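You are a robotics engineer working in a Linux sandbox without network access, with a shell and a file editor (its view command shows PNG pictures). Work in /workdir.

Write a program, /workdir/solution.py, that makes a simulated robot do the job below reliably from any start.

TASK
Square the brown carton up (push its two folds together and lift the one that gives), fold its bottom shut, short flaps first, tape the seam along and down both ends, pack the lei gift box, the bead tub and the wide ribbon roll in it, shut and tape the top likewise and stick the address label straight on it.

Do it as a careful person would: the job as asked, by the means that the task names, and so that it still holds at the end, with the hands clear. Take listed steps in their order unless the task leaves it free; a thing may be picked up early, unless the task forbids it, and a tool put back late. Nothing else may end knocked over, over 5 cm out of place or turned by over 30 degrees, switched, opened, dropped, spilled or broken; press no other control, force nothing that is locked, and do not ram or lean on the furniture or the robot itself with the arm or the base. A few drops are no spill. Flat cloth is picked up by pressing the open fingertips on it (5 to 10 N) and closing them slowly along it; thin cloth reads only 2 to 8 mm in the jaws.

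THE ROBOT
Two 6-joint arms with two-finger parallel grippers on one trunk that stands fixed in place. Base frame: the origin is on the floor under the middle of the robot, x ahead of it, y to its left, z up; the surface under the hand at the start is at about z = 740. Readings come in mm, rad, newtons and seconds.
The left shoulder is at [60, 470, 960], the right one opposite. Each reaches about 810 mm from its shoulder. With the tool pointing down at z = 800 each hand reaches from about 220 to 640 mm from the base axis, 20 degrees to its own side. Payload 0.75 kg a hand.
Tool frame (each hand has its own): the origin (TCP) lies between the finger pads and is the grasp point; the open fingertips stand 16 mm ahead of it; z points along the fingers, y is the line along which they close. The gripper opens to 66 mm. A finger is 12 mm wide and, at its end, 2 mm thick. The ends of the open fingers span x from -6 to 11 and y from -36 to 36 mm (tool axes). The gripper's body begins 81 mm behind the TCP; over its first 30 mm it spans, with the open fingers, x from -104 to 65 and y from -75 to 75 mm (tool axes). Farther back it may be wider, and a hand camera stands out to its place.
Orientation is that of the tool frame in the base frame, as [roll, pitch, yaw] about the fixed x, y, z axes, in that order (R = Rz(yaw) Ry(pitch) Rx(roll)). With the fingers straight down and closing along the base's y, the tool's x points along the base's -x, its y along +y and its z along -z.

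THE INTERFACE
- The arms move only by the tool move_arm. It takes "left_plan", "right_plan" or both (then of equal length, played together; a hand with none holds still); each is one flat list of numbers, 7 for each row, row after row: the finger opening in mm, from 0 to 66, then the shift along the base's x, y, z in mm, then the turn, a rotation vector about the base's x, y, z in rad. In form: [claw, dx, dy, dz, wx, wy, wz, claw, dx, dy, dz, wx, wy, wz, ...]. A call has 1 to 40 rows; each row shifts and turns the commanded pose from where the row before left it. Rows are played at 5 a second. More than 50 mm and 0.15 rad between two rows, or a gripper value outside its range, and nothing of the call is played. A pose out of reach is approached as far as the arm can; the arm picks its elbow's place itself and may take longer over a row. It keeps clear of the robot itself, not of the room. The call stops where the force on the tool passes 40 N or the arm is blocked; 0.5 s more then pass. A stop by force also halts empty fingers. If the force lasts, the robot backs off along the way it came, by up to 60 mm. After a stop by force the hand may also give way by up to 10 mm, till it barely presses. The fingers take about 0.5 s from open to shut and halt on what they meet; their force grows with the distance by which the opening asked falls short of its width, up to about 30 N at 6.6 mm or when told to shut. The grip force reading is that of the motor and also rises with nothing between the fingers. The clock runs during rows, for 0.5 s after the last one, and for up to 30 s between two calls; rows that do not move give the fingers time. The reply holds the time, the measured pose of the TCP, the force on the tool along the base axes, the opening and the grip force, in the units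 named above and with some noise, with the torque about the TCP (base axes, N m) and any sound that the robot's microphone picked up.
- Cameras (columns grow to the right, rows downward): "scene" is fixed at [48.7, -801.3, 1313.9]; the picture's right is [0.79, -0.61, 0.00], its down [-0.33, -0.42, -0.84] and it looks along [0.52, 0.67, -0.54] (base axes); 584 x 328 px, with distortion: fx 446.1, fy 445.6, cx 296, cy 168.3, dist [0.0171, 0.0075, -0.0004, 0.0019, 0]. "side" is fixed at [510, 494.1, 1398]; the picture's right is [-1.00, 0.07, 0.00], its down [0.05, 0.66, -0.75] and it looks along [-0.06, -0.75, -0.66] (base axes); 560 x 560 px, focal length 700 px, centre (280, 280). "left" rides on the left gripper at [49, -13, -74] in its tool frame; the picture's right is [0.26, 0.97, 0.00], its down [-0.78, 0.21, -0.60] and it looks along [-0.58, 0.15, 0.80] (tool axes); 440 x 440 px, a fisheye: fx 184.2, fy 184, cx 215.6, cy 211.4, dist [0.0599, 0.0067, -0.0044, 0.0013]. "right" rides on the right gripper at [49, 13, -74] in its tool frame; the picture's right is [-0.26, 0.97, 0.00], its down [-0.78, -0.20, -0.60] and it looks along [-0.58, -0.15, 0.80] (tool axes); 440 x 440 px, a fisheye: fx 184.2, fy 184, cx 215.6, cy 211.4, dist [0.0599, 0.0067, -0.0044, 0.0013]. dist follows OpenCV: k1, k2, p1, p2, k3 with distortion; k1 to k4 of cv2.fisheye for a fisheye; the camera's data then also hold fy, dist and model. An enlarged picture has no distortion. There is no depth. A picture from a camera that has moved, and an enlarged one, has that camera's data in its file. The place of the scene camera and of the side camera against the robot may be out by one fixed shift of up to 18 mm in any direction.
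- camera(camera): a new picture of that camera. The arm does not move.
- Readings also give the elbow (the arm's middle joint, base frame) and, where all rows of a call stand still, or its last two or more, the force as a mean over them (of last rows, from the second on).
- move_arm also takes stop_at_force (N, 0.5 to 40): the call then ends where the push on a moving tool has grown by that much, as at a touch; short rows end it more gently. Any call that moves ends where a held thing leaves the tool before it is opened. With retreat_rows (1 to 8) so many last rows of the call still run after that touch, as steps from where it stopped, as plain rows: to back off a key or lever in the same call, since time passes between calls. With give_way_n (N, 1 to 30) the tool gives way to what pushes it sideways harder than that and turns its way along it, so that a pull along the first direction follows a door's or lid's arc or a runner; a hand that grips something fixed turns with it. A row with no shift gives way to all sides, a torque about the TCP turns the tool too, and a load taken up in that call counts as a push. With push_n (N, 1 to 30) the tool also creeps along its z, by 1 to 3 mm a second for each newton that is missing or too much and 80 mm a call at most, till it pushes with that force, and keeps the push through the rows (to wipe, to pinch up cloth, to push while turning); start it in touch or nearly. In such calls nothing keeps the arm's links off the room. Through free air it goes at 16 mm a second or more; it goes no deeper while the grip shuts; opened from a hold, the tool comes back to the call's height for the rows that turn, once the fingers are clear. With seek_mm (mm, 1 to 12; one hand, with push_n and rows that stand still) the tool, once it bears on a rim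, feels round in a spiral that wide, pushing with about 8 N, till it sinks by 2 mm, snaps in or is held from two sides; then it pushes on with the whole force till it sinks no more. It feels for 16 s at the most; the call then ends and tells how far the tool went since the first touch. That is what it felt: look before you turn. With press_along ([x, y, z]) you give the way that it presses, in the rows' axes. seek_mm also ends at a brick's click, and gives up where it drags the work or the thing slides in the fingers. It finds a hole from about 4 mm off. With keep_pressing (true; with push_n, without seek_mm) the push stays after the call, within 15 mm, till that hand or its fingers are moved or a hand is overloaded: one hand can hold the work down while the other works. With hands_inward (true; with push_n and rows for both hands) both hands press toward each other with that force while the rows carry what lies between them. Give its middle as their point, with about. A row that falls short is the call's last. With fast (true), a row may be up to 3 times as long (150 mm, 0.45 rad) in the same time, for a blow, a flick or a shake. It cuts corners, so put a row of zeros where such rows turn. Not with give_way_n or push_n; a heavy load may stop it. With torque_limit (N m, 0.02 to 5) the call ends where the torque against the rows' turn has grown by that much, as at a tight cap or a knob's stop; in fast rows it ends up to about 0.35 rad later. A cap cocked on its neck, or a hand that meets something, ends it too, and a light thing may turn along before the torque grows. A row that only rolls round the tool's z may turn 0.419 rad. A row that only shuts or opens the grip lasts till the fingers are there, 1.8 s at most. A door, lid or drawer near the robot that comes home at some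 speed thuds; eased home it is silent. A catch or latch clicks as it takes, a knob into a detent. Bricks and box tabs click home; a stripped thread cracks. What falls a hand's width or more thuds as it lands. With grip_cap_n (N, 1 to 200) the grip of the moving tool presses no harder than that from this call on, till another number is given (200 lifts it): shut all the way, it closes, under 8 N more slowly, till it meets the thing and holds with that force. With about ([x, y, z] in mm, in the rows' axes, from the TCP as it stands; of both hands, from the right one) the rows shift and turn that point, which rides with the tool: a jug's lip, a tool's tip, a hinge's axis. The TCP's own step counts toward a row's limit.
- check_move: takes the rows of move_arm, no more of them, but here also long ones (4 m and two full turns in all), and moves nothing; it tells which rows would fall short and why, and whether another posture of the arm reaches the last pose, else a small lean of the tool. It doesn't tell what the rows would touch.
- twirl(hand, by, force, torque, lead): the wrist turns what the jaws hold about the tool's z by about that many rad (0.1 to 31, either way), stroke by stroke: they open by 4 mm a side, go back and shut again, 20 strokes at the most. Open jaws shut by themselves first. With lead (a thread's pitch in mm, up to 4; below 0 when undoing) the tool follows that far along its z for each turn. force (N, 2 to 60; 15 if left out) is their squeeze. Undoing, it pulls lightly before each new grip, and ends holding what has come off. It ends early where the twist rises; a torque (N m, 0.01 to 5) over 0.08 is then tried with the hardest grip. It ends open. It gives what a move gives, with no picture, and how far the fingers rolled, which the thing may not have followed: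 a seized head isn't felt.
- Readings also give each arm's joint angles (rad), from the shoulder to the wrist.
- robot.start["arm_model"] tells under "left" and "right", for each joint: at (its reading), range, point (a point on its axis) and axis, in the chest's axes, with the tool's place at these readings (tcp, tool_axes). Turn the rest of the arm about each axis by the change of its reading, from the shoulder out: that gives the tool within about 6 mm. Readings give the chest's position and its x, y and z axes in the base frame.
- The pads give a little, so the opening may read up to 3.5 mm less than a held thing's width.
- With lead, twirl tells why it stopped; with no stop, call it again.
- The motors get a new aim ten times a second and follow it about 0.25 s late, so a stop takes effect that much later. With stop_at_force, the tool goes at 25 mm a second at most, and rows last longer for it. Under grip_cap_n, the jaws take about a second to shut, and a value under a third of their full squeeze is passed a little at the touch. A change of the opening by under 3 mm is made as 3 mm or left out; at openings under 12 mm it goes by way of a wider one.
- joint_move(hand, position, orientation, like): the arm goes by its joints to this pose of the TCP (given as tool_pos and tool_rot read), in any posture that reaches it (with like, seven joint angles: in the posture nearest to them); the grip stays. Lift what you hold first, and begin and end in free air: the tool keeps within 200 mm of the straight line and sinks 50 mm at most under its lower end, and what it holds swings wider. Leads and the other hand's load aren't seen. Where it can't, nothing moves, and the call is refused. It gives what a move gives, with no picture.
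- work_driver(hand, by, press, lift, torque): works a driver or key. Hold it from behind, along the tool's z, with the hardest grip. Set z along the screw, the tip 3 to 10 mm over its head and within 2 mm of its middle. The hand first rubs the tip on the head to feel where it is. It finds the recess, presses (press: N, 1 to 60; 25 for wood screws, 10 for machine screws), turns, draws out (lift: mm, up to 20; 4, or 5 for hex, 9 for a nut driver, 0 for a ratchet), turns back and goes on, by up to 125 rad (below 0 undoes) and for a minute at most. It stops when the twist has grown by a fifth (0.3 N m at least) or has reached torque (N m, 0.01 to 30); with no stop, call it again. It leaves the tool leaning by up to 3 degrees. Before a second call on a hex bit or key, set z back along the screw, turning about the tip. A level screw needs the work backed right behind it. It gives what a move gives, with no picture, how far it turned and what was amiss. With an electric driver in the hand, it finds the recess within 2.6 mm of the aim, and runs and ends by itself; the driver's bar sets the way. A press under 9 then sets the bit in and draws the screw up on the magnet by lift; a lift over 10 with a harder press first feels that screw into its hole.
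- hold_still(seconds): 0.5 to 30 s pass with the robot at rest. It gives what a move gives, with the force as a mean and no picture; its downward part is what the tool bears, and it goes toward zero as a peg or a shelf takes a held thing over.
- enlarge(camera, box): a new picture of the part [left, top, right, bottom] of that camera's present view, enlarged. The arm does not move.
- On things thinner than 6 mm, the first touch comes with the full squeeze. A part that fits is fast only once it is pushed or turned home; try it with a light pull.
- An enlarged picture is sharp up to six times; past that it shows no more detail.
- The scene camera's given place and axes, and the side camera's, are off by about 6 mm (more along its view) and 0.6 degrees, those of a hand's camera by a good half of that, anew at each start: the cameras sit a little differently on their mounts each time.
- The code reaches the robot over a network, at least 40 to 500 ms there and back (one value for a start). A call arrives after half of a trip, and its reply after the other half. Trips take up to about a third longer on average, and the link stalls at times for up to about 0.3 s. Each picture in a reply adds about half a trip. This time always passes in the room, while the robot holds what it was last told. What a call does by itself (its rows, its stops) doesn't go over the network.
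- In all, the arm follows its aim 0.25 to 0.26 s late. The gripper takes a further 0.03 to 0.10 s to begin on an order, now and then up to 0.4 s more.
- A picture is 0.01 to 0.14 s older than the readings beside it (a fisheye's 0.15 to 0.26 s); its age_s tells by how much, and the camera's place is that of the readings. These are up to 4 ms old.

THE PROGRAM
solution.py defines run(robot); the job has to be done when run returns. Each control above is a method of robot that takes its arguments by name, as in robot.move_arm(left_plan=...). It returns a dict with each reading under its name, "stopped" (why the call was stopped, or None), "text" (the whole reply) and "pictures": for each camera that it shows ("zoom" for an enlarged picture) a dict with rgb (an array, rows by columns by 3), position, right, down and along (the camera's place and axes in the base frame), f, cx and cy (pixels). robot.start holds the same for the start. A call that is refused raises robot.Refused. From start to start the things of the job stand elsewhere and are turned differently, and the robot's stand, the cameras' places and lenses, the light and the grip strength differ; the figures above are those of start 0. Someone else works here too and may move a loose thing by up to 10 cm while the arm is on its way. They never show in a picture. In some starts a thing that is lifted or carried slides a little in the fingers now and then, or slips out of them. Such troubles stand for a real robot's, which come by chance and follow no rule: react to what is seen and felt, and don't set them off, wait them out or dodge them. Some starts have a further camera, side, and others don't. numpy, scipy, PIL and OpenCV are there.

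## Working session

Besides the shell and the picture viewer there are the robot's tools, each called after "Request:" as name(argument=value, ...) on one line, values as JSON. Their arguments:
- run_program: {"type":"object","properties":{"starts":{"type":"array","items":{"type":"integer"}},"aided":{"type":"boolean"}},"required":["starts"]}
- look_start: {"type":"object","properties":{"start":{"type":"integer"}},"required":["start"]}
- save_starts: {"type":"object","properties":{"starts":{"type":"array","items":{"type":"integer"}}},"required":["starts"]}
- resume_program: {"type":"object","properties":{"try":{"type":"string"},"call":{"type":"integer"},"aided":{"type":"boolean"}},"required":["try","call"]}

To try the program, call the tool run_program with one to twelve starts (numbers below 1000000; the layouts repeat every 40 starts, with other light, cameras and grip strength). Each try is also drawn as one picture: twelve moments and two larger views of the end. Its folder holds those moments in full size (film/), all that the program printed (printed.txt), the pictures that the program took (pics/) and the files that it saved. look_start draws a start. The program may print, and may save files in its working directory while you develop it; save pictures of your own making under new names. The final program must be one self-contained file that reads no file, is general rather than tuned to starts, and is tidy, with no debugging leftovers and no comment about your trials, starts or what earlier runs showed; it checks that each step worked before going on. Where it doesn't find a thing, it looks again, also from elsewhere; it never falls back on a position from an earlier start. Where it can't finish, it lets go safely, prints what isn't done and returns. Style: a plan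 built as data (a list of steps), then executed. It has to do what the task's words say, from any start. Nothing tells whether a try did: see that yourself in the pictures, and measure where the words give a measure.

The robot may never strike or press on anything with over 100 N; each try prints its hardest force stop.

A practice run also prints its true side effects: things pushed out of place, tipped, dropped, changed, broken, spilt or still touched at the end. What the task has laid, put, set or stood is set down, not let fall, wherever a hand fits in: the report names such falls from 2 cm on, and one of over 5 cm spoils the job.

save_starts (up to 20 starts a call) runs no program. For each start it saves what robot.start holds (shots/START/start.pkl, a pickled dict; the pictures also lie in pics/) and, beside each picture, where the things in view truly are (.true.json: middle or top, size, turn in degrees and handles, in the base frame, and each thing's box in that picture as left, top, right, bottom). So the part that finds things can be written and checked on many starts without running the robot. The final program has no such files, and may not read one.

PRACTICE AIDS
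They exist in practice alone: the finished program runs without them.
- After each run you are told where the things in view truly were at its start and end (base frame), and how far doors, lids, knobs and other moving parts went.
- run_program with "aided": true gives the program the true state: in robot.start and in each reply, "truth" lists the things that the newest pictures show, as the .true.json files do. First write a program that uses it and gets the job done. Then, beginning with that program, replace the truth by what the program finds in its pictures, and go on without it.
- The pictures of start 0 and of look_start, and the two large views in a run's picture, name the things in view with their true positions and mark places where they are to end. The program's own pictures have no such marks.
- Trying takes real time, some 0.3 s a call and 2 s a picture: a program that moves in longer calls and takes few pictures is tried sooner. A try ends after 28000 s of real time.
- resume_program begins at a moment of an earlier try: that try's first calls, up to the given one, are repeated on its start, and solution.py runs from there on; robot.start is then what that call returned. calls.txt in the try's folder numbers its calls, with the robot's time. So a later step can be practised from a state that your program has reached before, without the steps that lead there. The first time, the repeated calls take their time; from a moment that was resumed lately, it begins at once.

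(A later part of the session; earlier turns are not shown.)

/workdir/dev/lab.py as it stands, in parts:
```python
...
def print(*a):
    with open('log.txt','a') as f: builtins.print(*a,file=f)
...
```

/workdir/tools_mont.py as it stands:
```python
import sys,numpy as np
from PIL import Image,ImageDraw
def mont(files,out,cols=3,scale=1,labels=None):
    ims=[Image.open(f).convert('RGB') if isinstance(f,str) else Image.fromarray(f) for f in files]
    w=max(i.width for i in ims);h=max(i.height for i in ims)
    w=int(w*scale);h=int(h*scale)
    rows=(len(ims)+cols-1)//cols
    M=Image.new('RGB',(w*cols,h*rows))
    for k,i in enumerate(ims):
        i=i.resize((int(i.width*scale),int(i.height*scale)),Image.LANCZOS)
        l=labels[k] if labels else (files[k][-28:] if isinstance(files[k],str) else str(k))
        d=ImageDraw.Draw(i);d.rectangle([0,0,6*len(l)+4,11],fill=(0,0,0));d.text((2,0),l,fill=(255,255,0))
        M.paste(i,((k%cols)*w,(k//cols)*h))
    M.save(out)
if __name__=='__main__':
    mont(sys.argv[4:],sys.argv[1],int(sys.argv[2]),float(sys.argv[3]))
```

```bash
cd /workdir && cat src/a_geom.py src/b_arm.py src/c_room.py
```

```text
import numpy as np
from scipy.spatial.transform import Rotation

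# ---------------------------------------------------------------- geometry

UP = np.array([0.0, 0.0, 1.0])


def vec(*values):
    return np.array(values, float)


def unit(v):
    v = np.asarray(v, float)
    return v / np.linalg.norm(v)


def rot(rotvec):
    return Rotation.from_rotvec(rotvec).as_matrix()


def rotvec(matrix):
    return Rotation.from_matrix(matrix).as_rotvec()


def rot_x(degrees):
    c, s = np.cos(np.radians(degrees)), np.sin(np.radians(degrees))
    return np.array([[1, 0, 0], [0, c, -s], [0, s, c]])


def rot_y(degrees):
    c, s = np.cos(np.radians(degrees)), np.sin(np.radians(degrees))
    return np.array([[c, 0, s], [0, 1, 0], [-s, 0, c]])


def rot_z(degrees):
    c, s = np.cos(np.radians(degrees)), np.sin(np.radians(degrees))
    return np.array([[c, -s, 0], [s, c, 0], [0, 0, 1]])


def lean(heading, tilt, roll=0):
    """Tool axes for fingers that lean from straight down toward a heading (degrees)."""
    return rot_z(heading) @ rot_y(180 - tilt) @ rot_z(roll)


def aimed(along, closing):
    """Tool axes for fingers that point along one direction and close about along another."""
    z = unit(along)
    x = unit(np.cross(closing, z))
    return np.column_stack([x, np.cross(z, x), z])


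def wrap(degrees, period=360):
    return (degrees + period / 2) % period - period / 2


class Frame:
    """A rigid pose; calling it maps its own coordinates into the outer frame."""

    def __init__(self, p=(0, 0, 0), R=None):
        self.p = np.array(p, float)
        self.R = np.eye(3) if R is None else np.array(R, float)

    def __call__(self, *point):
        return self.p + np.asarray(point[0] if len(point) == 1 else point, float) @ self.R.T

    def __matmul__(self, other):
        return Frame(self(other.p), self.R @ other.R)

    def inverse(self):
        return Frame(-self.p @ self.R, self.R.T)

    def shifted(self, shift):
        return Frame(self.p + shift, self.R)

    def toward(self, other, part):
        turn = rot(part * rotvec(other.R @ self.R.T))
        return Frame(self.p + part * (other.p - self.p), turn @ self.R)

    @property
    def yaw(self):
        return np.degrees(np.arctan2(self.R[1, 0], self.R[0, 0]))
from a_geom import *
from dataclasses import dataclass, field, replace

# ---------------------------------------------------------------- the arms

HANDS = ("left", "right")
SHOULDER = {"left": vec(60, 470, 960), "right": vec(60, -470, 960)}
UPPER_ARM, FOREARM, HAND, CRANK = 305.85, 300.0, 199.7, 0.196
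JOINT_RANGE = np.array([[-3.054, 3.054], [-1.815, 1.2217], [0.035, 3.107],
                        [-3.054, 3.054], [-1.8326, 2.199], [-3.054, 3.054]])
STIFFNESS = vec(65, 265, 227, 78, 37, 10.4) * 1e3   # N mm per rad
SAG = vec(0, 1.87, 2, 12, 10, 0) * 1e-6            # rad per N mm of the arm's own weight
FRICTION = vec(1, 3, 5.6, 4.6, 5, 4) * 1e-3         # rad that a moving joint trails by
LOAD_FRICTION = vec(0, 1.45, 0, 0, 0, 0) * 1e-6     # more of it, per N mm of weight


class Trouble(Exception):
    """A step did not come out as it should."""


def chain(hand, q):
    """The tool's pose, and each joint's place and axis."""
    d = np.degrees(q)
    waist = rot_z(d[0])
    elbow = SHOULDER[hand] + (waist @ rot_y(d[1] + np.degrees(CRANK)))[:, 2] * UPPER_ARM
    forearm = waist @ rot_y(d[1] + d[2]) @ rot_z(d[3])
    wrist = elbow + forearm[:, 2] * FOREARM
    R = forearm @ rot_y(d[4]) @ rot_z(d[5])
    places = np.array([SHOULDER[hand], SHOULDER[hand], elbow, wrist, wrist, wrist])
    axes = np.array([UP, waist[:, 1], waist[:, 1], forearm[:, 2], forearm[:, 1], R[:, 2]])
    return Frame(wrist + R[:, 2] * HAND, R), places, axes


def postures(hand, pose):
    """The joint angles (two wrist flips) that give a tool pose; none if it is too far."""
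    w = pose.p - pose.R[:, 2] * HAND - SHOULDER[hand]
    d = np.linalg.norm(w)
    if d > UPPER_ARM + FOREARM - 0.01:
        return []
    rise = np.arccos(np.clip((UPPER_ARM ** 2 + d * d - FOREARM ** 2) / (2 * UPPER_ARM * d), -1, 1))
    bend = np.arccos((d * d - UPPER_ARM ** 2 - FOREARM ** 2) / (2 * UPPER_ARM * FOREARM))
    q = [np.arctan2(w[1], w[0]), np.arctan2(np.hypot(w[0], w[1]), w[2]) - rise - CRANK, bend + CRANK]
    M = (rot_z(np.degrees(q[0])) @ rot_y(np.degrees(q[1] + q[2]))).T @ pose.R
    return [vec(*q, np.arctan2(s * M[1, 2], s * M[0, 2]), s * np.arccos(np.clip(M[2, 2], -1, 1)),
                np.arctan2(s * M[2, 1], -s * M[2, 0])) for s in (1, -1)]


def in_range(q, margin=0.0):
    return bool(np.all(q > JOINT_RANGE[:, 0] + margin) and np.all(q < JOINT_RANGE[:, 1] - margin))


def torques(places, axes, point, force, joints=6):
    """Joint torques (N mm) of a force at a point that the first so many joints carry."""
    torque = np.einsum("ij,ij->i", axes, np.cross(point - places, force))
    torque[joints:] = 0
    return torque


def own_weight(tool, places, axes):
    shoulder, _, elbow, wrist = places[:4]
    return (torques(places, axes, 0.3 * shoulder + 0.7 * elbow, -7.85 * UP, 2)
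            + torques(places, axes, 0.4 * elbow + 0.6 * wrist, -7.26 * UP, 3)
            + torques(places, axes, tool(-10, 0, -120), -9.32 * UP))


@dataclass
class Aim:
    """Where a tool is to be, how far open, and with what force it is to push there."""
    pose: Frame = None
    grip: float = None
    push: np.ndarray = field(default_factory=lambda: np.zeros(3))


class Arm:
    """Turns aims into rows, making up for the soft joints' sag and friction."""

    def __init__(self, hand, reading):
        self.hand = hand
        self.offset = np.zeros(6)   # true joint angles less their readings
        self.read(reading)
        self.restart(self.width, sagging=0.6)

    def read(self, reading):
        get = lambda name: reading[f"{self.hand}_{name}"]
        self.reading = Frame(get("tool_pos"), Rotation.from_euler("xyz", get("tool_rot")).as_matrix())
        self.force = np.array(reading.get(f"{self.hand}_mean force") or get("force"), float)
        self.width = get("width")
        side = -1 if self.hand == "left" else 1
        self.joints = np.delete(get("joint angles"), 2) * vec(side, 1, 1, side, 1, side)

    @property
    def pose(self):
        """Where the tool truly is."""
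        true, read = (chain(self.hand, q)[0] for q in (self.joints + self.offset, self.joints))
        return true @ read.inverse() @ self.reading

    def restart(self, grip, sagging=0.0):
        """Take the measured pose as the commanded one, as the robot does after a stop."""
        self.aim = Aim(self.pose, min(grip, 66))
        self.q = self.loaded = self.joints + self.offset
        sag = sagging * SAG * own_weight(*chain(self.hand, self.q))
        self.command = chain(self.hand, self.joints - sag)[0] if sagging else self.reading
        self.slack = np.zeros(6)
        self.trim = np.zeros(6)

    def crept(self, push):
        """Account for the way that the robot has crept by itself to push with a force."""
        way = unit(push)
        pose = self.aim.pose.shifted(way * (way @ (self.pose.p - self.aim.pose.p)))
        before = self.command
        self.row(Aim(pose, self.aim.grip, self.aim.push + push))
        self.command = before.shifted(way * (way @ (self.wanted.p - before.p)))

    def nearest(self, pose, q):
        options = postures(self.hand, pose)
        if not options:
            raise Trouble(f"a place is out of the {self.hand} arm's reach")
        return min(options, key=lambda o: np.abs(o - q).sum())

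    def row(self, aim):
        self.aim = aim
        self.q = self.nearest(aim.pose, self.q)
        tool, places, axes = chain(self.hand, self.q)
        weight = own_weight(tool, places, axes)
        loaded = self.q + self.trim + torques(places, axes, tool(0, 0, 12), aim.push) / STIFFNESS
        self.slack = np.clip(self.slack + (loaded - self.loaded) / 0.004, -1, 1)
        self.loaded = loaded
        friction = FRICTION + LOAD_FRICTION * np.abs(weight)
        self.wanted = chain(self.hand, loaded - self.offset - SAG * weight + 0.9 * friction * self.slack)[0]
        shift, turn = self.wanted.p - self.command.p, rotvec(self.wanted.R @ self.command.R.T)
        shift *= min(1, 49.5 / (np.linalg.norm(shift) + 1e-9))
        turn *= min(1, 0.149 / (np.linalg.norm(turn) + 1e-9))
        self.command = Frame(self.command.p + shift, rot(turn) @ self.command.R)
        return [float(v) for v in (aim.grip, *shift, *turn)]

    def swing(self, pose, grip=None, flip=0):
        """Aims that lead to a pose by the shortest way of the joints."""
        options = [q for i, q in enumerate(postures(self.hand, pose))
                   if in_range(q) and flip in (None, i)]
        if not options:
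            raise Trouble(f"a place is out of the {self.hand} arm's reach")
        end = min(options, key=lambda q: np.abs(q - self.q).sum() + abs(q[3]) + abs(q[5]))
        count = int(np.abs(end - self.q).max() / 0.11) + 1
        return [Aim(chain(self.hand, q)[0], grip) for q in np.linspace(self.q, end, count + 1)[1:]]


class Arms:
    """Both arms, moved together through lists of aims."""

    def __init__(self, robot):
        self.robot = robot
        self.arm = {hand: Arm(hand, robot.start) for hand in HANDS}

    def __getitem__(self, hand):
        return self.arm[hand]

    def move(self, speed=150, turn=35, wait=0, may_stop=False, touch=None, press=None, **paths):
        """Play left= and right= aims leg by leg, at so many mm and degrees a second."""
        paths = {h: list(p) if isinstance(p, list) else [p] for h, p in paths.items() if p}
        rows = {hand: [] for hand in paths}
        for leg in range(max(map(len, paths.values()))):
            legs, count = {}, 1
            for hand, path in paths.items():
                old = self[hand].aim
                new = path[leg] if leg < len(path) else old
                new = Aim(new) if isinstance(new, Frame) else new
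                new = Aim(new.pose or old.pose, old.grip if new.grip is None else new.grip,
                          np.array(new.push, float))
                angle = np.degrees(np.linalg.norm(rotvec(new.pose.R @ old.pose.R.T)))
                seconds = max(np.linalg.norm(new.pose.p - old.pose.p) / speed, angle / turn,
                              np.linalg.norm(new.push - old.push) / 20)
                legs[hand], count = (old, new), max(count, int(np.ceil(5 * seconds - 0.05)))
            for hand, (old, new) in legs.items():
                for part in np.arange(1, count + 1) / count:
                    push = old.push + part * (new.push - old.push)
                    rows[hand].append(self[hand].row(Aim(old.pose.toward(new.pose, part), new.grip, push)))
        for hand in rows:
            rows[hand] += [self[hand].row(self[hand].aim) for _ in range(wait)]
        if touch:
            return self.play(rows, True, stop_at_force=touch)
        if press is None:
            return self.play(rows, may_stop)
        done = self.play(rows, may_stop, push_n=float(np.linalg.norm(press)),
                         press_along=[float(v) for v in unit(press)])
        for hand in rows if done else ():
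            self[hand].crept(np.array(press, float))
        return done

    def play(self, rows, may_stop, **options):
        for first in range(0, max(map(len, rows.values())), 40):
            plans = {f"{hand}_plan": sum(r[first:first + 40], []) for hand, r in rows.items()}
            reply = self.robot.move_arm(**plans, **options)
            for arm in self.arm.values():
                arm.read(reply)
            short = [f"{key}: {reply[key]}" for key in reply if "out of reach" in key]
            if reply["stopped"] or short:
                for hand, arm in self.arm.items():
                    if hand in rows:
                        arm.restart(rows[hand][first][0], sagging=0 if reply["stopped"] else 1)
                    elif reply["stopped"]:
                        arm.command = arm.pose
                        self.robot.move_arm(**{f"{hand}_plan": arm.row(arm.aim) + arm.row(arm.aim)})
                if not may_stop:
                    raise Trouble("a move ended early: " + (reply["stopped"] or short[0]))
                return False
        return True

    def settle(self, *hands, within=1.5, tries=2):
        """Trim the commands until the free-standing tools read as aimed."""
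        for _ in range(tries):
            off = [h for h in hands if np.linalg.norm(self[h].pose.p - self[h].aim.pose.p) > within]
            if not off:
                return
            for hand in off:
                arm = self[hand]
                arm.trim += 0.8 * np.clip(arm.q - arm.nearest(arm.pose, arm.q), -0.03, 0.03)
            self.move(**{hand: self[hand].aim for hand in off})
from b_arm import *
from scipy.spatial.distance import cdist

# ---------------------------------------------------------------- keeping clear

# The hand as balls (x, y, z, radius) in the tool frame; a finger's y counts from its tip's inner face.
FINGER_BALLS = np.array([(x, y, z, r) for xs, y, z, r in [
    ((-1.5, 5.5), 1.2, 14.5, 1.5), ((-3, 6), 2.7, 8, 2.3), ((-5, 6), 4.5, 0, 3), ((-7, 6), 7.3, -10, 5),
    ((-8, 6), 10, -20, 7), ((-12, 12), 13, -35, 8.5), ((-17, 17), 16, -50, 10), ((-17, 17), 17, -68, 10)]
    for x in xs])
BODY_BALLS = np.array(
    [(x, y, -90, 12) for x in (-9, 9) for y in (-66, -46, 46, 66)]
    + [(x, y, -90, 12) for x in (-17, 17) for y in (-24, 0, 24)]
    + [(x, y, -117, 18) for x in (-28, -6) for y in (-12, 12)]
    + [(x, y, z, 13) for x in (-107, -76) for y in (-13, 13) for z in (-103, -126)]
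    + [(50, 0, -85, 22), (-52, 0, -135, 15), (0, 0, -150, 30), (0, 0, -175, 30), (0, 0, -200, 32)], float)


def arm_balls(hand, q, width):
    """The whole arm as balls, each grown by the room that it is to keep: none at the fingertips."""
    tool, (shoulder, _, elbow, wrist, _, _), _ = chain(hand, q)
    fingers = FINGER_BALLS + (0, width / 2, 0, 0)
    balls = np.vstack([fingers, fingers * (1, -1, 1, 1), BODY_BALLS])
    radii = balls[:, 3] + np.minimum(0.11 * (16 - balls[:, 2]) - 4, 12)
    links = np.vstack([np.linspace(wrist, elbow, 9)[1:], np.linspace(elbow, shoulder, 8)[1:4]])
    return np.column_stack([np.vstack([tool(balls[:, :3]), links]), np.r_[radii, np.full(len(links), 46)]])


@dataclass
class Block:
    """A box: the pose of its middle, and its size."""
    pose: Frame
    size: tuple


class Blocks:
    """Many boxes, measured against at once."""

    def __init__(self, blocks):
        self.p = np.array([b.pose.p for b in blocks])[:, None]
        self.R = np.array([b.pose.R for b in blocks])
        self.half = np.array([b.size for b in blocks])[:, None] / 2

    def distance(self, balls):
        beyond = np.abs((balls[:, :3] - self.p) @ self.R) - self.half
        outside = np.sqrt((np.maximum(beyond, 0) ** 2).sum(2)) + np.minimum(beyond.max(2), 0)
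        return outside.min(0) - balls[:, 3]


def gap(balls, others):
    return (cdist(balls[:, :3], others[:, :3]) - balls[:, 3:] - others[:, 3]).min()


PLATFORM = [Block(Frame((0, 0, 735)), (360, 1400, 200))] + [
    Block(Frame((60, y, 880)), (200, 180, 170)) for y in (470, -470)]

# ---------------------------------------------------------------- the carton

CARD, FLAP = 3.2, 76.0
WALLS = [(220.0, 101.0), (150.0, 94.0)] * 2   # length and height, in turn round the carton


@dataclass
class Carton:
    """The carton about its middle: x along the long walls, z along the folds between the walls."""
    pose: Frame
    angle: float = 90.0              # between the first wall and the second
    upper: tuple = (0, 0, 0, 0)      # how far each flap at the +z end is folded in
    lower: tuple = (0, 0, 0, 0)

    def wall(self, i):
        """The middle of a wall, with x along it and y into the carton."""
        turn = rot_z(180 * (i // 2) + self.angle * (i % 2))
        across = rot_z(180 * ((i + 1) // 2) + self.angle * ((i + 1) % 2))[:, 0] * WALLS[i - 1][0] / 2
        return self.pose @ Frame(-across - turn[:, 1] * CARD / 2, turn)

    def flap(self, i, angle=None, end=1):
        """The middle of a flap's crease, with z toward its free edge and y out of its inner face."""
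        if angle is None:
            angle = (self.upper if end > 0 else self.lower)[i]
        return self.wall(i) @ Frame((0, 0, end * WALLS[i][1] / 2), rot_y(90 - 90 * end) @ rot_x(-angle))

    def blocks(self):
        blocks = [Block(self.wall(i), (length, CARD, height)) for i, (length, height) in enumerate(WALLS)]
        for end in (1, -1):
            blocks += [Block(self.flap(i, end=end) @ Frame((0, 0, FLAP / 2)), (length - 6, CARD, FLAP))
                       for i, (length, _) in enumerate(WALLS)]
        return blocks

    def opened(self, angle):
        """The same carton opened to another angle, with its first wall where it is."""
        other = replace(self, angle=angle)
        return replace(other, pose=other.pose.shifted(self.wall(0).p - other.wall(0).p))
```

```bash
cd /workdir && cat dev/lab.py dev/mock.py && cat runs/057_start16/solution.py && cat last.sh
```

```text
"""experiment harness around the real motion layer"""
import sys,pickle,builtins,warnings; sys.path.insert(0,'/workdir/src'); warnings.simplefilter('ignore')
from c_room import *
from PIL import Image
np.set_printoptions(precision=1,suppress=True,linewidth=200)
V=vec
def print(*a):
    with open('log.txt','a') as f: builtins.print(*a,file=f)
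class Spy:
    def __init__(s,robot,n=0): s.rb=robot; s.start=robot.start; s.n=n; s.Refused=robot.Refused; s.T={}; s.r=robot.start
    def __getattr__(s,name):
        if name.startswith('__'): raise AttributeError(name)
        def f(**k):
            r=getattr(s.rb,name)(**k); s.n+=1
            if 'truth' in r and r.get('pictures'): s.T={t['name']:t for t in r['truth']}
            if 'left_tool_pos' in r: s.r=r
            for key in r:
                if 'sound' in key: print(s.n,key,r[key])
            return r
        return f
def tipat(p,R,off=(0,0,16)): return Frame(np.asarray(p,float)-R@np.asarray(off,float),R)
def proj(c,P):
    Q=np.asarray(P,float)-c['position']; x=Q@c['right']; y=Q@c['down']; z=Q@c['along']
    if c.get('model')=='fisheye':
        r=np.hypot(x,y)+1e-9; t=np.arctan2(r,z); k=c['dist']; d=t*(1+k[0]*t**2+k[1]*t**4+k[2]*t**6+k[3]*t**8)/r; x,y=x*d,y*d
    else: x,y=x/z,y/z
    return np.stack([c['cx']+c['f']*x,c['cy']+c.get('fy',c['f'])*y],-1)
def short(T):
    a=' '.join(sorted(''.join(w[0] for w in n.split()[2:][::-1]).replace('fb','B',1).replace('ft','T',1)+'=%.3g'%t['now'] for n,t in T.items() if 'now' in t and (abs(t['now'])>1.5) and 'back wall' not in n))
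    return a+' '+' '.join(f"{n[-6:]}{[int(v) for v in T[n]['centre']]} y{T[n]['yaw']:.0f} t{T[n]['tilt']}" for n in ('brown carton',) if n in T)
class X(Arms):
    def __init__(s,robot,frm=None):
        s.k={}; s.quiet=False
        if frm:
            d=pickle.load(open(f'/workdir/runs/{frm[0]}/st_{frm[1]}.pkl','rb')); s.robot=Spy(robot,frm[1]); s.arm=d['arm']; s.k=d['k']; s.robot.r=d['r']; s.robot.T=d['T']
        else: Arms.__init__(s,Spy(robot))
        for c,p in robot.start.get('pictures',{}).items():
            if c in('side','scene'): s.k.setdefault(c,{k:v for k,v in p.items() if k!='rgb'})
    def cal(s,st):
        y=pickle.load(open(f'/workdir/tmp/cal{st}_off.pkl','rb'))
        for i,h in enumerate(HANDS):
            a=s[h]; a.offset=y[27*i:27*i+6]/1000; a.restart(a.width,0.6)
    @property
    def T(s): return s.robot.T
    def ang(s,n): return np.nan if type(s.robot.rb).__name__=='Mock' else s.T.get('brown carton '+n,{}).get('now',np.nan)
    def play(s,rows,may_stop,**o):
        try: return Arms.play(s,rows,may_stop,**o)
        except Trouble as e: print('TROUBLE',str(e)[:110]); s.pic('side',truth=True); s.pic('scene'); raise
        finally:
            for h in rows:
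                a=s[h]
                with open('track.pkl','ab') as f: pickle.dump((h,a.q,a.slack,a.trim,a.aim.push,a.pose.p,a.pose.R,a.force),f)
                if not s.quiet: print(f"{s.robot.n} t{s.robot.r['time']:.0f} {h[0]} tip{a.pose(0,0,16)} e{a.pose.p-a.aim.pose.p} F{a.force} w{a.width}")
    def mark(s):
        pickle.dump(dict(arm=s.arm,cmd={h:[a.command.p,a.command.R] for h,a in s.arm.items()},r={k:v for k,v in s.robot.r.items() if k!='pictures'},k=s.k,T=s.T),open(f'st_{s.robot.n}.pkl','wb'))
    def pic(s,cam,box=None,truth=False):
        r=s.robot.enlarge(camera=cam,box=box) if box else s.robot.camera(camera=cam)
        p=list(r['pictures'].values())[0]; n=s.robot.n
        pickle.dump(dict(cam=cam,pic={k:v for k,v in p.items() if k!='rgb'},T=s.T,r={k:v for k,v in s.robot.r.items() if k!='pictures'}),open(f'pic_{n}.pkl','wb'))
        Image.fromarray(p['rgb']).save(f'p{n:03d}_{cam}.png'); s.mark()
        if truth: print(n,'TRUTH',short(s.T))
        return p
    def zoom(s,cam,P,half,truth=True):
        c=s.k.get(cam) or s.robot.camera(camera=cam)['pictures'][cam]
        u,v=proj(c,P); h=c['f']*half/np.linalg.norm(np.asarray(P)-c['position']); w=h*(584/328 if cam=='scene' else 1)
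        W,H={'scene':(584,328),'side':(560,560)}.get(cam,(440,440)); u=np.clip(u,w,W-w); v=np.clip(v,h,H-h)
        return s.pic(cam,[max(0,int(u-w)),max(0,int(v-h)),min(W,int(u+w)),min(H,int(v+h))],truth=truth)
def guarded(f):
    def run(robot):
        try: f(robot)
        except Trouble as e:
            print('ENDED',str(e)[:100])
            if type(robot).__name__=='Mock': raise
    return run

def lying(c,yaw,angle):
    k=Carton(Frame((0,0,0),rot_z(yaw)@rot_x(90)),angle); k.pose=k.pose.shifted(V(c[0],c[1],741.6)-k.wall(0).p); return k
def tblocks(T,edge=250):
    return PLATFORM+[Block(Frame((edge+400,0,720)),(800,2000,40))]+[Block(Frame(t['centre'],rot_z(t['yaw'])),t['size']) for n,t in T.items() if n in('order tray','label feeder','lei gift box','bead tub','wide ribbon roll','address label')]
def score(h,ways,cap=6):
    """ways: (pose,width,Blocks)"""
    m=cap
    for P,w,B in ways:
        Q=[q for q in postures(h,P) if in_range(q,0.1) and abs(q[4])>0.3 and abs(q[3])<2.6]
        if not Q: return -99
        b=arm_balls(h,Q[0],w); d=B.distance(b); m=min(m,np.where((b[:,3]<6)&(d>0),99,d).min())
        if m<-15: break
    return m
def chk(name,h,aims,B,w):
    m=(99,0,0); qs=[]
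    for i,a in enumerate(aims):
        P=a if isinstance(a,Frame) else a.pose; Q=postures(h,P)
        if not Q: builtins.print(name,h,'REACH',i); return
        d=(B[i] if isinstance(B,list) else B).distance(arm_balls(h,Q[0],w)); m=min(m,(round(float(d.min()),1),i,int(d.argmin()))); qs.append(np.degrees(Q[0]))
    if os.getcwd()=='/tmp/mock': builtins.print(name,h,m,np.min(qs,0).astype(int),np.max(qs,0).astype(int))
def corner(R,toward,w=0): return max([(a,b,16) for a in(-3,7) for b in(-2-w/2,2+w/2)],key=lambda k:R@k@np.asarray(toward,float))
import os
"""dry run of solution.py on a kinematic stand-in: catches code errors, reach and joint limits"""
import warnings; warnings.simplefilter("ignore")
import sys,os,pickle,glob,runpy,re
sys.path[:0]=['/workdir/dev','/workdir/src']
from kin import *
src=open('/workdir/solution.py').read()
class Mock:
    class Refused(Exception): pass
    def __init__(s):
        m=re.search(r"X\(robot,\('(\w+)',(\d+)\)",src); st=sys.argv[1] if len(sys.argv)>1 else '37'
        s.start=pickle.load(open(f'/workdir/shots/{st}/start.pkl','rb')); s.pics=s.start['pictures']; s.r=dict(s.start); s.n=0
        s.T={}
        for f in sorted(glob.glob('/workdir/runs/018_start37/pic_*.pkl')): s.T.update(pickle.load(open(f,'rb'))['T'])
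        s.cmd={h:[V(*s.r[h+'_tool_pos']),Rot.from_euler('xyz',s.r[h+'_tool_rot']).as_matrix()] for h in SH}
        if m:
            d=pickle.load(open(f'/workdir/runs/{m[1]}/st_{m[2]}.pkl','rb')); s.r=dict(d['r']); s.cmd={h:list(d['cmd'][h][:2]) for h in SH}; s.n=int(m[2])
            for f in sorted(glob.glob(f'/workdir/runs/{m[1]}/pic_*.pkl'),key=lambda f:int(f.split('_')[-1][:-4])):
                if int(f.split('_')[-1][:-4])<=s.n: s.T.update(pickle.load(open(f,'rb'))['T'])
        s.q={h:q6(h,s.r[h+'_joint angles']) for h in SH}
    def move_arm(s,left_plan=None,right_plan=None,**k):
        s.n+=1
        for h,pl in (('left',left_plan),('right',right_plan)):
            if pl is None: continue
            bad=set()
            for row in np.reshape(pl,(-1,7)):
                assert np.linalg.norm(row[1:4])<=50 and np.linalg.norm(row[4:])<=0.15 or k.get('fast')
                c=s.cmd[h]; c[0]=c[0]+row[1:4]; c[1]=Rv(row[4:])@c[1]
                C=[q for q in (ik(h,*c,f) for f in (0,1)) if q is not None]
                if not C: bad.add('reach'); continue
                q=min(C,key=lambda q:np.abs(q-s.q[h]).sum())
                if np.abs(q-s.q[h]).max()>0.6: bad.add('jump')
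                if ((q<LIM[:,0])|(q>LIM[:,1])).any(): bad.add('limit%s'%np.where((q<LIM[:,0])|(q>LIM[:,1]))[0])
                if abs(q[4])<0.15: bad.add('sing')
                s.q[h]=q
            if bad and s.__dict__.setdefault('w',[]).append(1) is None and len(s.w)<7: print('call',s.n,h,bad,np.round(deg(s.q[h])))
            s.r[h+'_tool_pos']=list(c[0]); s.r[h+'_tool_rot']=list(Rot.from_matrix(c[1]).as_euler('xyz')); s.r[h+'_joint angles']=q7(h,s.q[h]); s.r[h+'_width']=row[0]
        s.r['stopped']=None
        for h in SH: s.r[h+'_mean force']=[0,0,0]
        return dict(s.r)
    def check_move(s,**k): s.n+=1; return dict(text="ok")
    def hold_still(s,**k): s.n+=1; return dict(s.r)
    def camera(s,camera): s.n+=1; return dict(pictures={camera:s.pics[camera]},truth=list(s.T.values()))
    def enlarge(s,camera,box): s.n+=1; return dict(pictures={'zoom':s.pics[camera]},truth=list(s.T.values()))
os.makedirs('/tmp/mock',exist_ok=True); os.chdir('/tmp/mock')
runpy.run_path('/workdir/solution.py')['run'](Mock()); print('mock ok')
import sys; sys.path.insert(0,'/workdir/dev')
from lab import *
@guarded
def run(robot):
    x=X(robot,('056_start16',104)); L=x['left']; R=x['right']; x.quiet=True
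    TB=tblocks(pickle.load(open('/workdir/runs/044_start16/pic_4.pkl','rb'))['T'])
    def look(): print('L',L.pose.p-L.aim.pose.p,L.force,'R',R.pose.p-R.aim.pose.p,R.force); x.zoom('side',(430,-110,880),220)
    k=Carton(Frame((420,-122,866.5),rot_z(-93))); SIDES=(('left',3),('right',1)); x.k['k']=k
    def short(a,F=0,r=38):
        o={}
        for h,i in SIDES:
            W=k.wall(i); f=k.flap(i,a); t=np.radians(np.interp(a,[0,130],[45,15])); Rr=aimed(W.R@V(0,np.sin(t),-np.cos(t)),W.R[:,1]*(-1 if h=='left' else 1))
            o[h]=Aim(tipat(f(0,-1.6,r),Rr,corner(Rr,f.R[:,1])*V(0,1,1)+(2,0,0)),0,F*f.R[:,1])
        return o
    def sweep(A,F): return {h:[short(a,F,np.interp(a,[0,130],[62,30]))[h] for a in A] for h in HANDS}
    x.move(**sweep(range(30,141,10),6),speed=50,wait=2); look(); x.robot.hold_still(seconds=8); look()
    x.move(**sweep(range(130,59,-10),0),speed=60); look()
    def long(a,F=0,r=60,d=0):
        o={}
        for h,i,s in (('left',0,1),('right',2,-1)):
            f=k.flap(i,a); Rr=rot_z(-3)@lean(-90*s,45,0)
            o[h]=Aim(tipat(f(-d,-1.6,r),Rr,(7,0,16)).shifted(-2*np.cos(np.radians(a))*f.R[:,1]),0,F*f.R[:,1])
        return o
    def sw(A,F): return {h:[long(a,F)[h] for a in A] for h in HANDS}
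    x.move(**{h:x[h].aim.pose.shifted(V(-20,40*s,70)) for h,s in (('left',1),('right',-1))})
    S=long(-12); x.move(**{h:x[h].swing(S[h].pose.shifted(35*UP),0)+[S[h]] for h in HANDS}); x.move(**long(0),speed=30)
    x.move(**sw(range(0,41,10),5),speed=35); look(); x.move(**sw(range(50,91,10),6),speed=35); look()
    x.move(**long(90,6,d=60),speed=50)
    Rr=rot_z(-3)@lean(-90,45,0)
    x.move(left=[Aim(tipat(k.pose(-60,-16+w*0.4,52),Rr,(7,0,16)),w,(0,0,-8)) for w in (10,20,30,40)],speed=15); x.move(left=Aim(push=(0,0,-14)))
    x.move(right=R.aim.pose.shifted(V(0,-100,80))); look(); x.zoom('scene',(430,-110,880),150)
#!/bin/bash
# last.sh [cols scale] : print last run's output, montage of own pictures
d=$(ls -d runs/* | sort -V | tail -1); echo $d; cat $d/log.txt | cut -c1-260
python3 tools_mont.py tmp/m.png ${1:-3} ${2:-1} $d/p[0-9]*.png; date
```

```bash
cd /workdir; ls runs; ls runs/00[2-9]*/p*.png runs/01[0-8]*/p*.png | head -80
```

```text
003_start7
004_start7
005_start1
005_start11
005_start5
006_start2
007_start37
008_start37
009_start37
010_start37
011_start37
012_start37
013_start37
014_start37
015_start37
016_start37
017_start37
018_start37
019_start37
020_start37
021_start37
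022_start37
023_start37
024_start37
025_start37
026_start37
027_start13
027_start37
028_start37
029_start37
030_start37
031_start37
032_start37
033_start37
034_start37
035_start37
036_start37
037_start37
038_start37
039_start37
040_start37
041_start37
042_start16
043_start16
044_start13
044_start16
044_start37
045_start16
046_start16
047_start16
048_start16
049_start16
050_start16
051_start16
052_start16
053_start16
054_start16
055_start16
056_start16
057_start16
runs/006_start2/p017_left.png
runs/006_start2/p018_right.png
runs/006_start2/p019_side.png
runs/006_start2/p020_scene.png
runs/007_start37/p005_side.png
runs/007_start37/p007_side.png
runs/007_start37/p009_side.png
runs/007_start37/p010_scene.png
runs/007_start37/p012_side.png
runs/007_start37/p014_side.png
runs/007_start37/p016_side.png
runs/007_start37/p018_side.png
runs/008_start37/p003_side.png
runs/008_start37/p005_side.png
runs/008_start37/p007_side.png
runs/009_start37/p002_right.png
runs/009_start37/p007_right.png
runs/009_start37/p009_right.png
runs/009_start37/p010_scene.png
runs/009_start37/p012_right.png
runs/009_start37/p020_side.png
runs/009_start37/p022_side.png
runs/009_start37/p024_side.png
runs/009_start37/p025_scene.png
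runs/009_start37/p027_side.png
runs/009_start37/p029_side.png
runs/009_start37/p031_side.png
runs/009_start37/p033_side.png
runs/010_start37/p022_side.png
runs/010_start37/p024_side.png
runs/010_start37/p026_side.png
runs/010_start37/p028_side.png
runs/010_start37/p029_scene.png
runs/011_start37/p021_side.png
runs/011_start37/p023_side.png
runs/011_start37/p025_side.png
runs/011_start37/p027_side.png
runs/011_start37/p029_side.png
runs/012_start37/p019_left.png
runs/012_start37/p021_right.png
runs/012_start37/p023_right.png
runs/012_start37/p026_right.png
runs/013_start37/p021_side.png
runs/013_start37/p023_side.png
runs/013_start37/p025_side.png
runs/013_start37/p027_side.png
runs/013_start37/p029_side.png
runs/014_start37/p020_side.png
runs/014_start37/p022_side.png
runs/014_start37/p024_side.png
runs/014_start37/p026_side.png
runs/015_start37/p021_side.png
runs/015_start37/p023_side.png
runs/015_start37/p025_side.png
runs/015_start37/p027_side.png
runs/015_start37/p029_side.png
runs/015_start37/p031_left.png
runs/015_start37/p033_right.png
runs/016_start37/p023_side.png
runs/016_start37/p026_left.png
runs/016_start37/p029_side.png
runs/016_start37/p031_side.png
runs/016_start37/p033_side.png
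runs/017_start37/p030_side.png
runs/017_start37/p032_side.png
runs/017_start37/p034_side.png
runs/017_start37/p036_side.png
runs/018_start37/p002_right.png
```

View /workdir/start0/pics/000_scene.png

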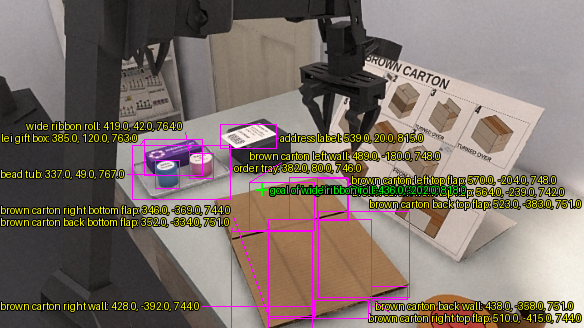

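```bash
cd /workdir && ls runs/00[3-5]*/ runs/018*/ runs/019*/ runs/02[0-4]*/ | grep -v pkl | head -90 | tr '\n' ' '; ls tmp; cat dev/g.py; cat runs/018_start37/solution.py
```

```text
runs/003_start7/: calls.txt film film.png pics printed.txt solution.py  runs/004_start7/: calls.txt film film.png pics printed.txt solution.py  runs/005_start1/: calls.txt film film.png pics printed.txt solution.py  runs/005_start11/: calls.txt film film.png pics printed.txt solution.py  runs/005_start5/: calls.txt film film.png pics printed.txt solution.py  runs/018_start37/: calls.txt film film.png log.txt p002_right.png pics printed.txt solution.py  runs/019_start37/: calls.txt film film.png log.txt p008_right.png p012_right.png p013_scene.png p017_side.png p018_left.png pics printed.txt solution.py  runs/020_start37/: calls.txt film film.png log.txt p022_side.png p024_side.png p027_side.png p031_side.png p034_side.png p036_side.png p038_side.png p040_side.png p042_side.png pics printed.txt solution.py  runs/021_start37/: calls.txt film film.png log.txt p021_side.png p023_side.png p025_side.png cal13_all.pkl
cal13_flex+bl.pkl
cal13_flex.pkl
cal13_off.pkl
cal16_all.pkl
cal16_flex+bl.pkl
cal16_flex.pkl
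cal16_off.pkl
cal37_all.pkl
cal37_flex+bl.pkl
cal37_flex.pkl
cal37_off.pkl
m.png
m2.png
sfm13.pkl
sfm16.pkl
sfm37.pkl
t1.py
t2.py
from exp import *
GR=V(-43,-17,0); RO=V(141.5,-50.5,0)
def gun(roller,az,lean,sag=0):
    z=-Rz(rad(az))[:,0]; m=Rz(rad(az))[:,1]
    G=frame(z,x=V(0,0,-1)*np.cos(rad(lean))-m*np.sin(rad(lean)))
    return (V(*roller)+G@(GR-RO),G@Ry(-rad(sag))@np.diag([-1,1,-1]))
def gtruth(x):
    g=x.T.get('red tape gun')
    if g: print('   gun',g['centre'],'h',g['handles'][0],'tilt',g['tilt'],'z',g.get('foot_top_z'))
def gpose(x,h='right'):
    g=x.T['red tape gun']; c=V(*g['centre']); d=V(*g['handles'][0])-c; R=x.meas(h)[1]
    G=Rot.align_vectors([unit(d),R[:,1]],[unit([-94.5,-17,0]),[0,x.k.get('gs',1),0]],weights=[10,1])[0].as_matrix()
    print('   roller',c+G@RO,'axis',np.round(G[:,2],2).tolist(),'tilt',g['tilt'])
    return c,G
import sys; sys.path.insert(0,'/workdir/dev')
from exp import *
GR=V(-45,-17,0); RO=V(141.5,-50.5,0)
def gun(roller,az,lean):
    z=-Rz(rad(az))[:,0]; m=Rz(rad(az))[:,1]
    G=frame(z,x=V(0,0,-1)*np.cos(rad(lean))-m*np.sin(rad(lean)))
    return (V(*roller)+G@(GR-RO),G@np.diag([-1,1,-1]))
def run(robot):
    x=X(robot)
    x.go(right=(V(430,-480,930),tool(0,0),66)); x.pic('right',truth=True)
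    g=x.T['red tape gun']; G=Rz(rad(g['yaw'])); p=V(*g['centre'])+G@V(-42,-17,-4); R=tool(g['yaw'],0)
    x.go(right=(p+V(0,0,50),R,50)); x.fix('right',p+V(0,0,50),R,1); x.go(right=(x.cmd['right'][0]-V(0,0,50),),v=15)
    x.go(right=(None,None,0),wait=3); c=x.cmd['right'][0]
    x.go(right=(c+V(0,0,230),),v=20); x.mark()
    x.go(right=jpath(x,'right',*gun((520,-470,860),0,0),True)); joints(x,'right'); x.pic('right',truth=True); x.pic('scene',truth=True)
    RL=tool(-60,45,0)
    x.go(left=(tip(V(400,-40,800),RL),RL,0),right=gun((470,-340,800),0,0)); joints(x,'right')
    x.go(left=(tip(V(400,-40,738),RL),),v=10)
    x.pic('side',truth=True); x.pic('left'); x.mark()
    print(x.T.keys())
```

```bash
cd /workdir && python3 tools_mont.py tmp/m.png 3 1 runs/009_start37/p002_right.png runs/009_start37/p007_right.png runs/009_start37/p009_right.png runs/018_start37/p0*.png; ls runs/003_start7/pics runs/004_start7/pics runs/005_start1/pics
```

```text
runs/003_start7/pics:
000_left.json
000_left.png
000_right.json
000_right.png
000_scene.json
000_scene.png
000_side.json
000_side.png
001_zoom.json
001_zoom.png
002_zoom.json
002_zoom.png
003_zoom.json
003_zoom.png
004_zoom.json
004_zoom.png
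005_zoom.json
005_zoom.png
006_side.json
006_side.png

runs/004_start7/pics:
000_left.json
000_left.png
000_right.json
000_right.png
000_scene.json
000_scene.png
000_side.json
000_side.png
001_zoom.json
001_zoom.png
002_zoom.json
002_zoom.png
003_zoom.json
003_zoom.png
004_zoom.json
004_zoom.png
005_zoom.json
005_zoom.png
006_zoom.json
006_zoom.png

runs/005_start1/pics:
000_left.json
000_left.png
000_right.json
000_right.png
000_scene.json
000_scene.png
000_side.json
000_side.png
001_zoom.json
001_zoom.png
002_zoom.json
002_zoom.png
```

View /workdir/tmp/m.png

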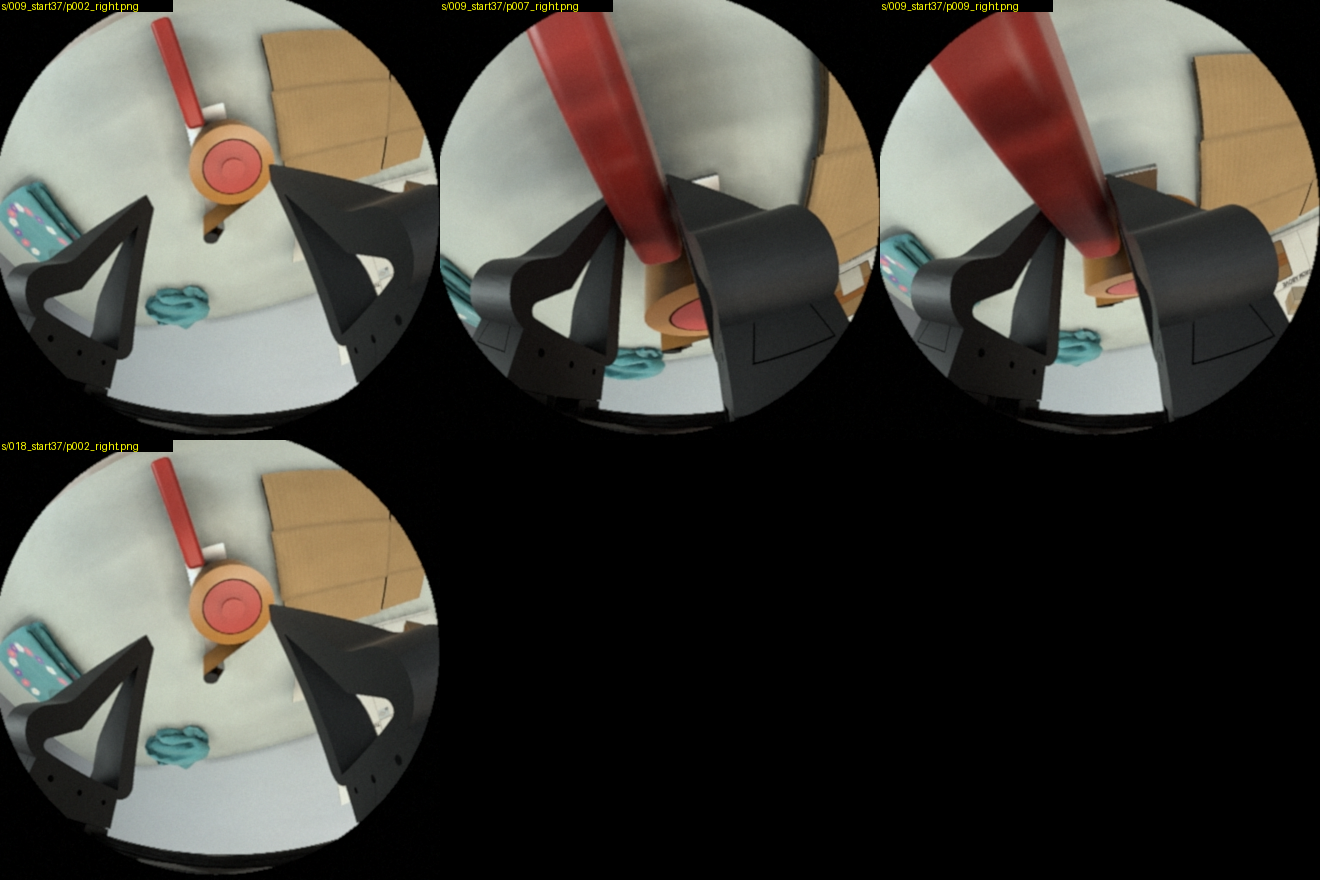

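```bash
cd /workdir && python3 tools_mont.py tmp/m.png 4 0.6 runs/003_start7/pics/*zoom.png runs/004_start7/pics/*zoom.png runs/005_start*/pics/*zoom.png runs/006_start2/pics/*zoom.png; python3 -c "
from PIL import Image; print(Image.open('/workdir/tmp/m.png').size)"
```

```text
(1320, 880)Traceback (most recent call last):
  File "/workdir/tools_mont.py", line 16, in <module>
    mont(sys.argv[4:],sys.argv[1],int(sys.argv[2]),float(sys.argv[3]))
    ~~~~^^^^^^^^^^^^^^^^^^^^^^^^^^^^^^^^^^^^^^^^^^^^^^^^^^^^^^^^^^^^^^
  File "/workdir/tools_mont.py", line 4, in mont
    ims=[Image.open(f).convert('RGB') if isinstance(f,str) else Image.fromarray(f) for f in files]
         ~~~~~~~~~~^^^
    fp = builtins.open(filename, "rb")
FileNotFoundError: [Errno 2] No such file or directory: 'runs/006_start2/pics/*zoom.png'
```

View /workdir/tmp/m.png

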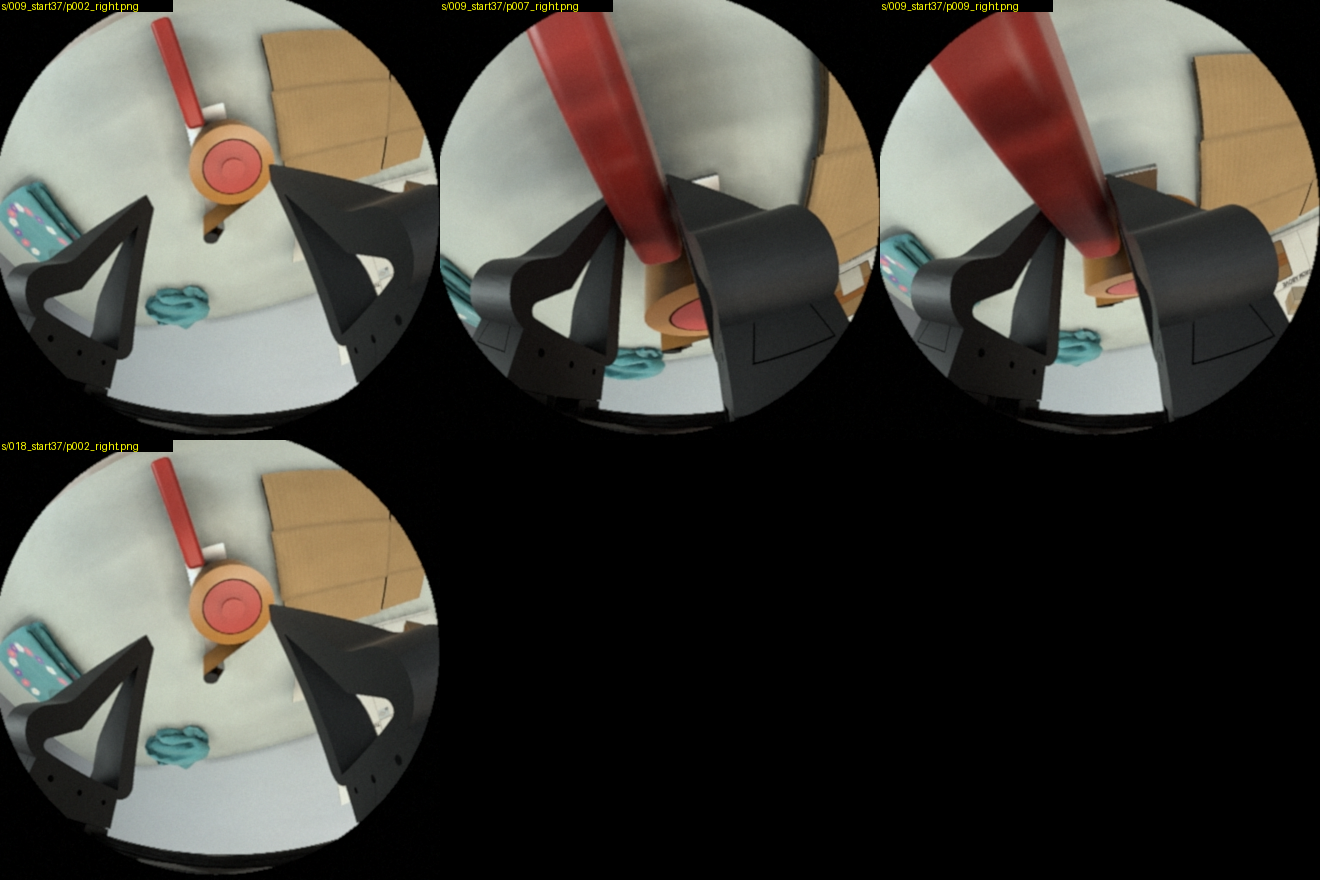

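```bash
cd /workdir && python3 tools_mont.py tmp/m.png 5 0.5 runs/003_start7/pics/*zoom.png runs/004_start7/pics/*zoom.png runs/005_start*/pics/*zoom.png; python3 -c "
from PIL import Image; print(Image.open('/workdir/tmp/m.png').size)"
```

```text
(1460, 1120)
```

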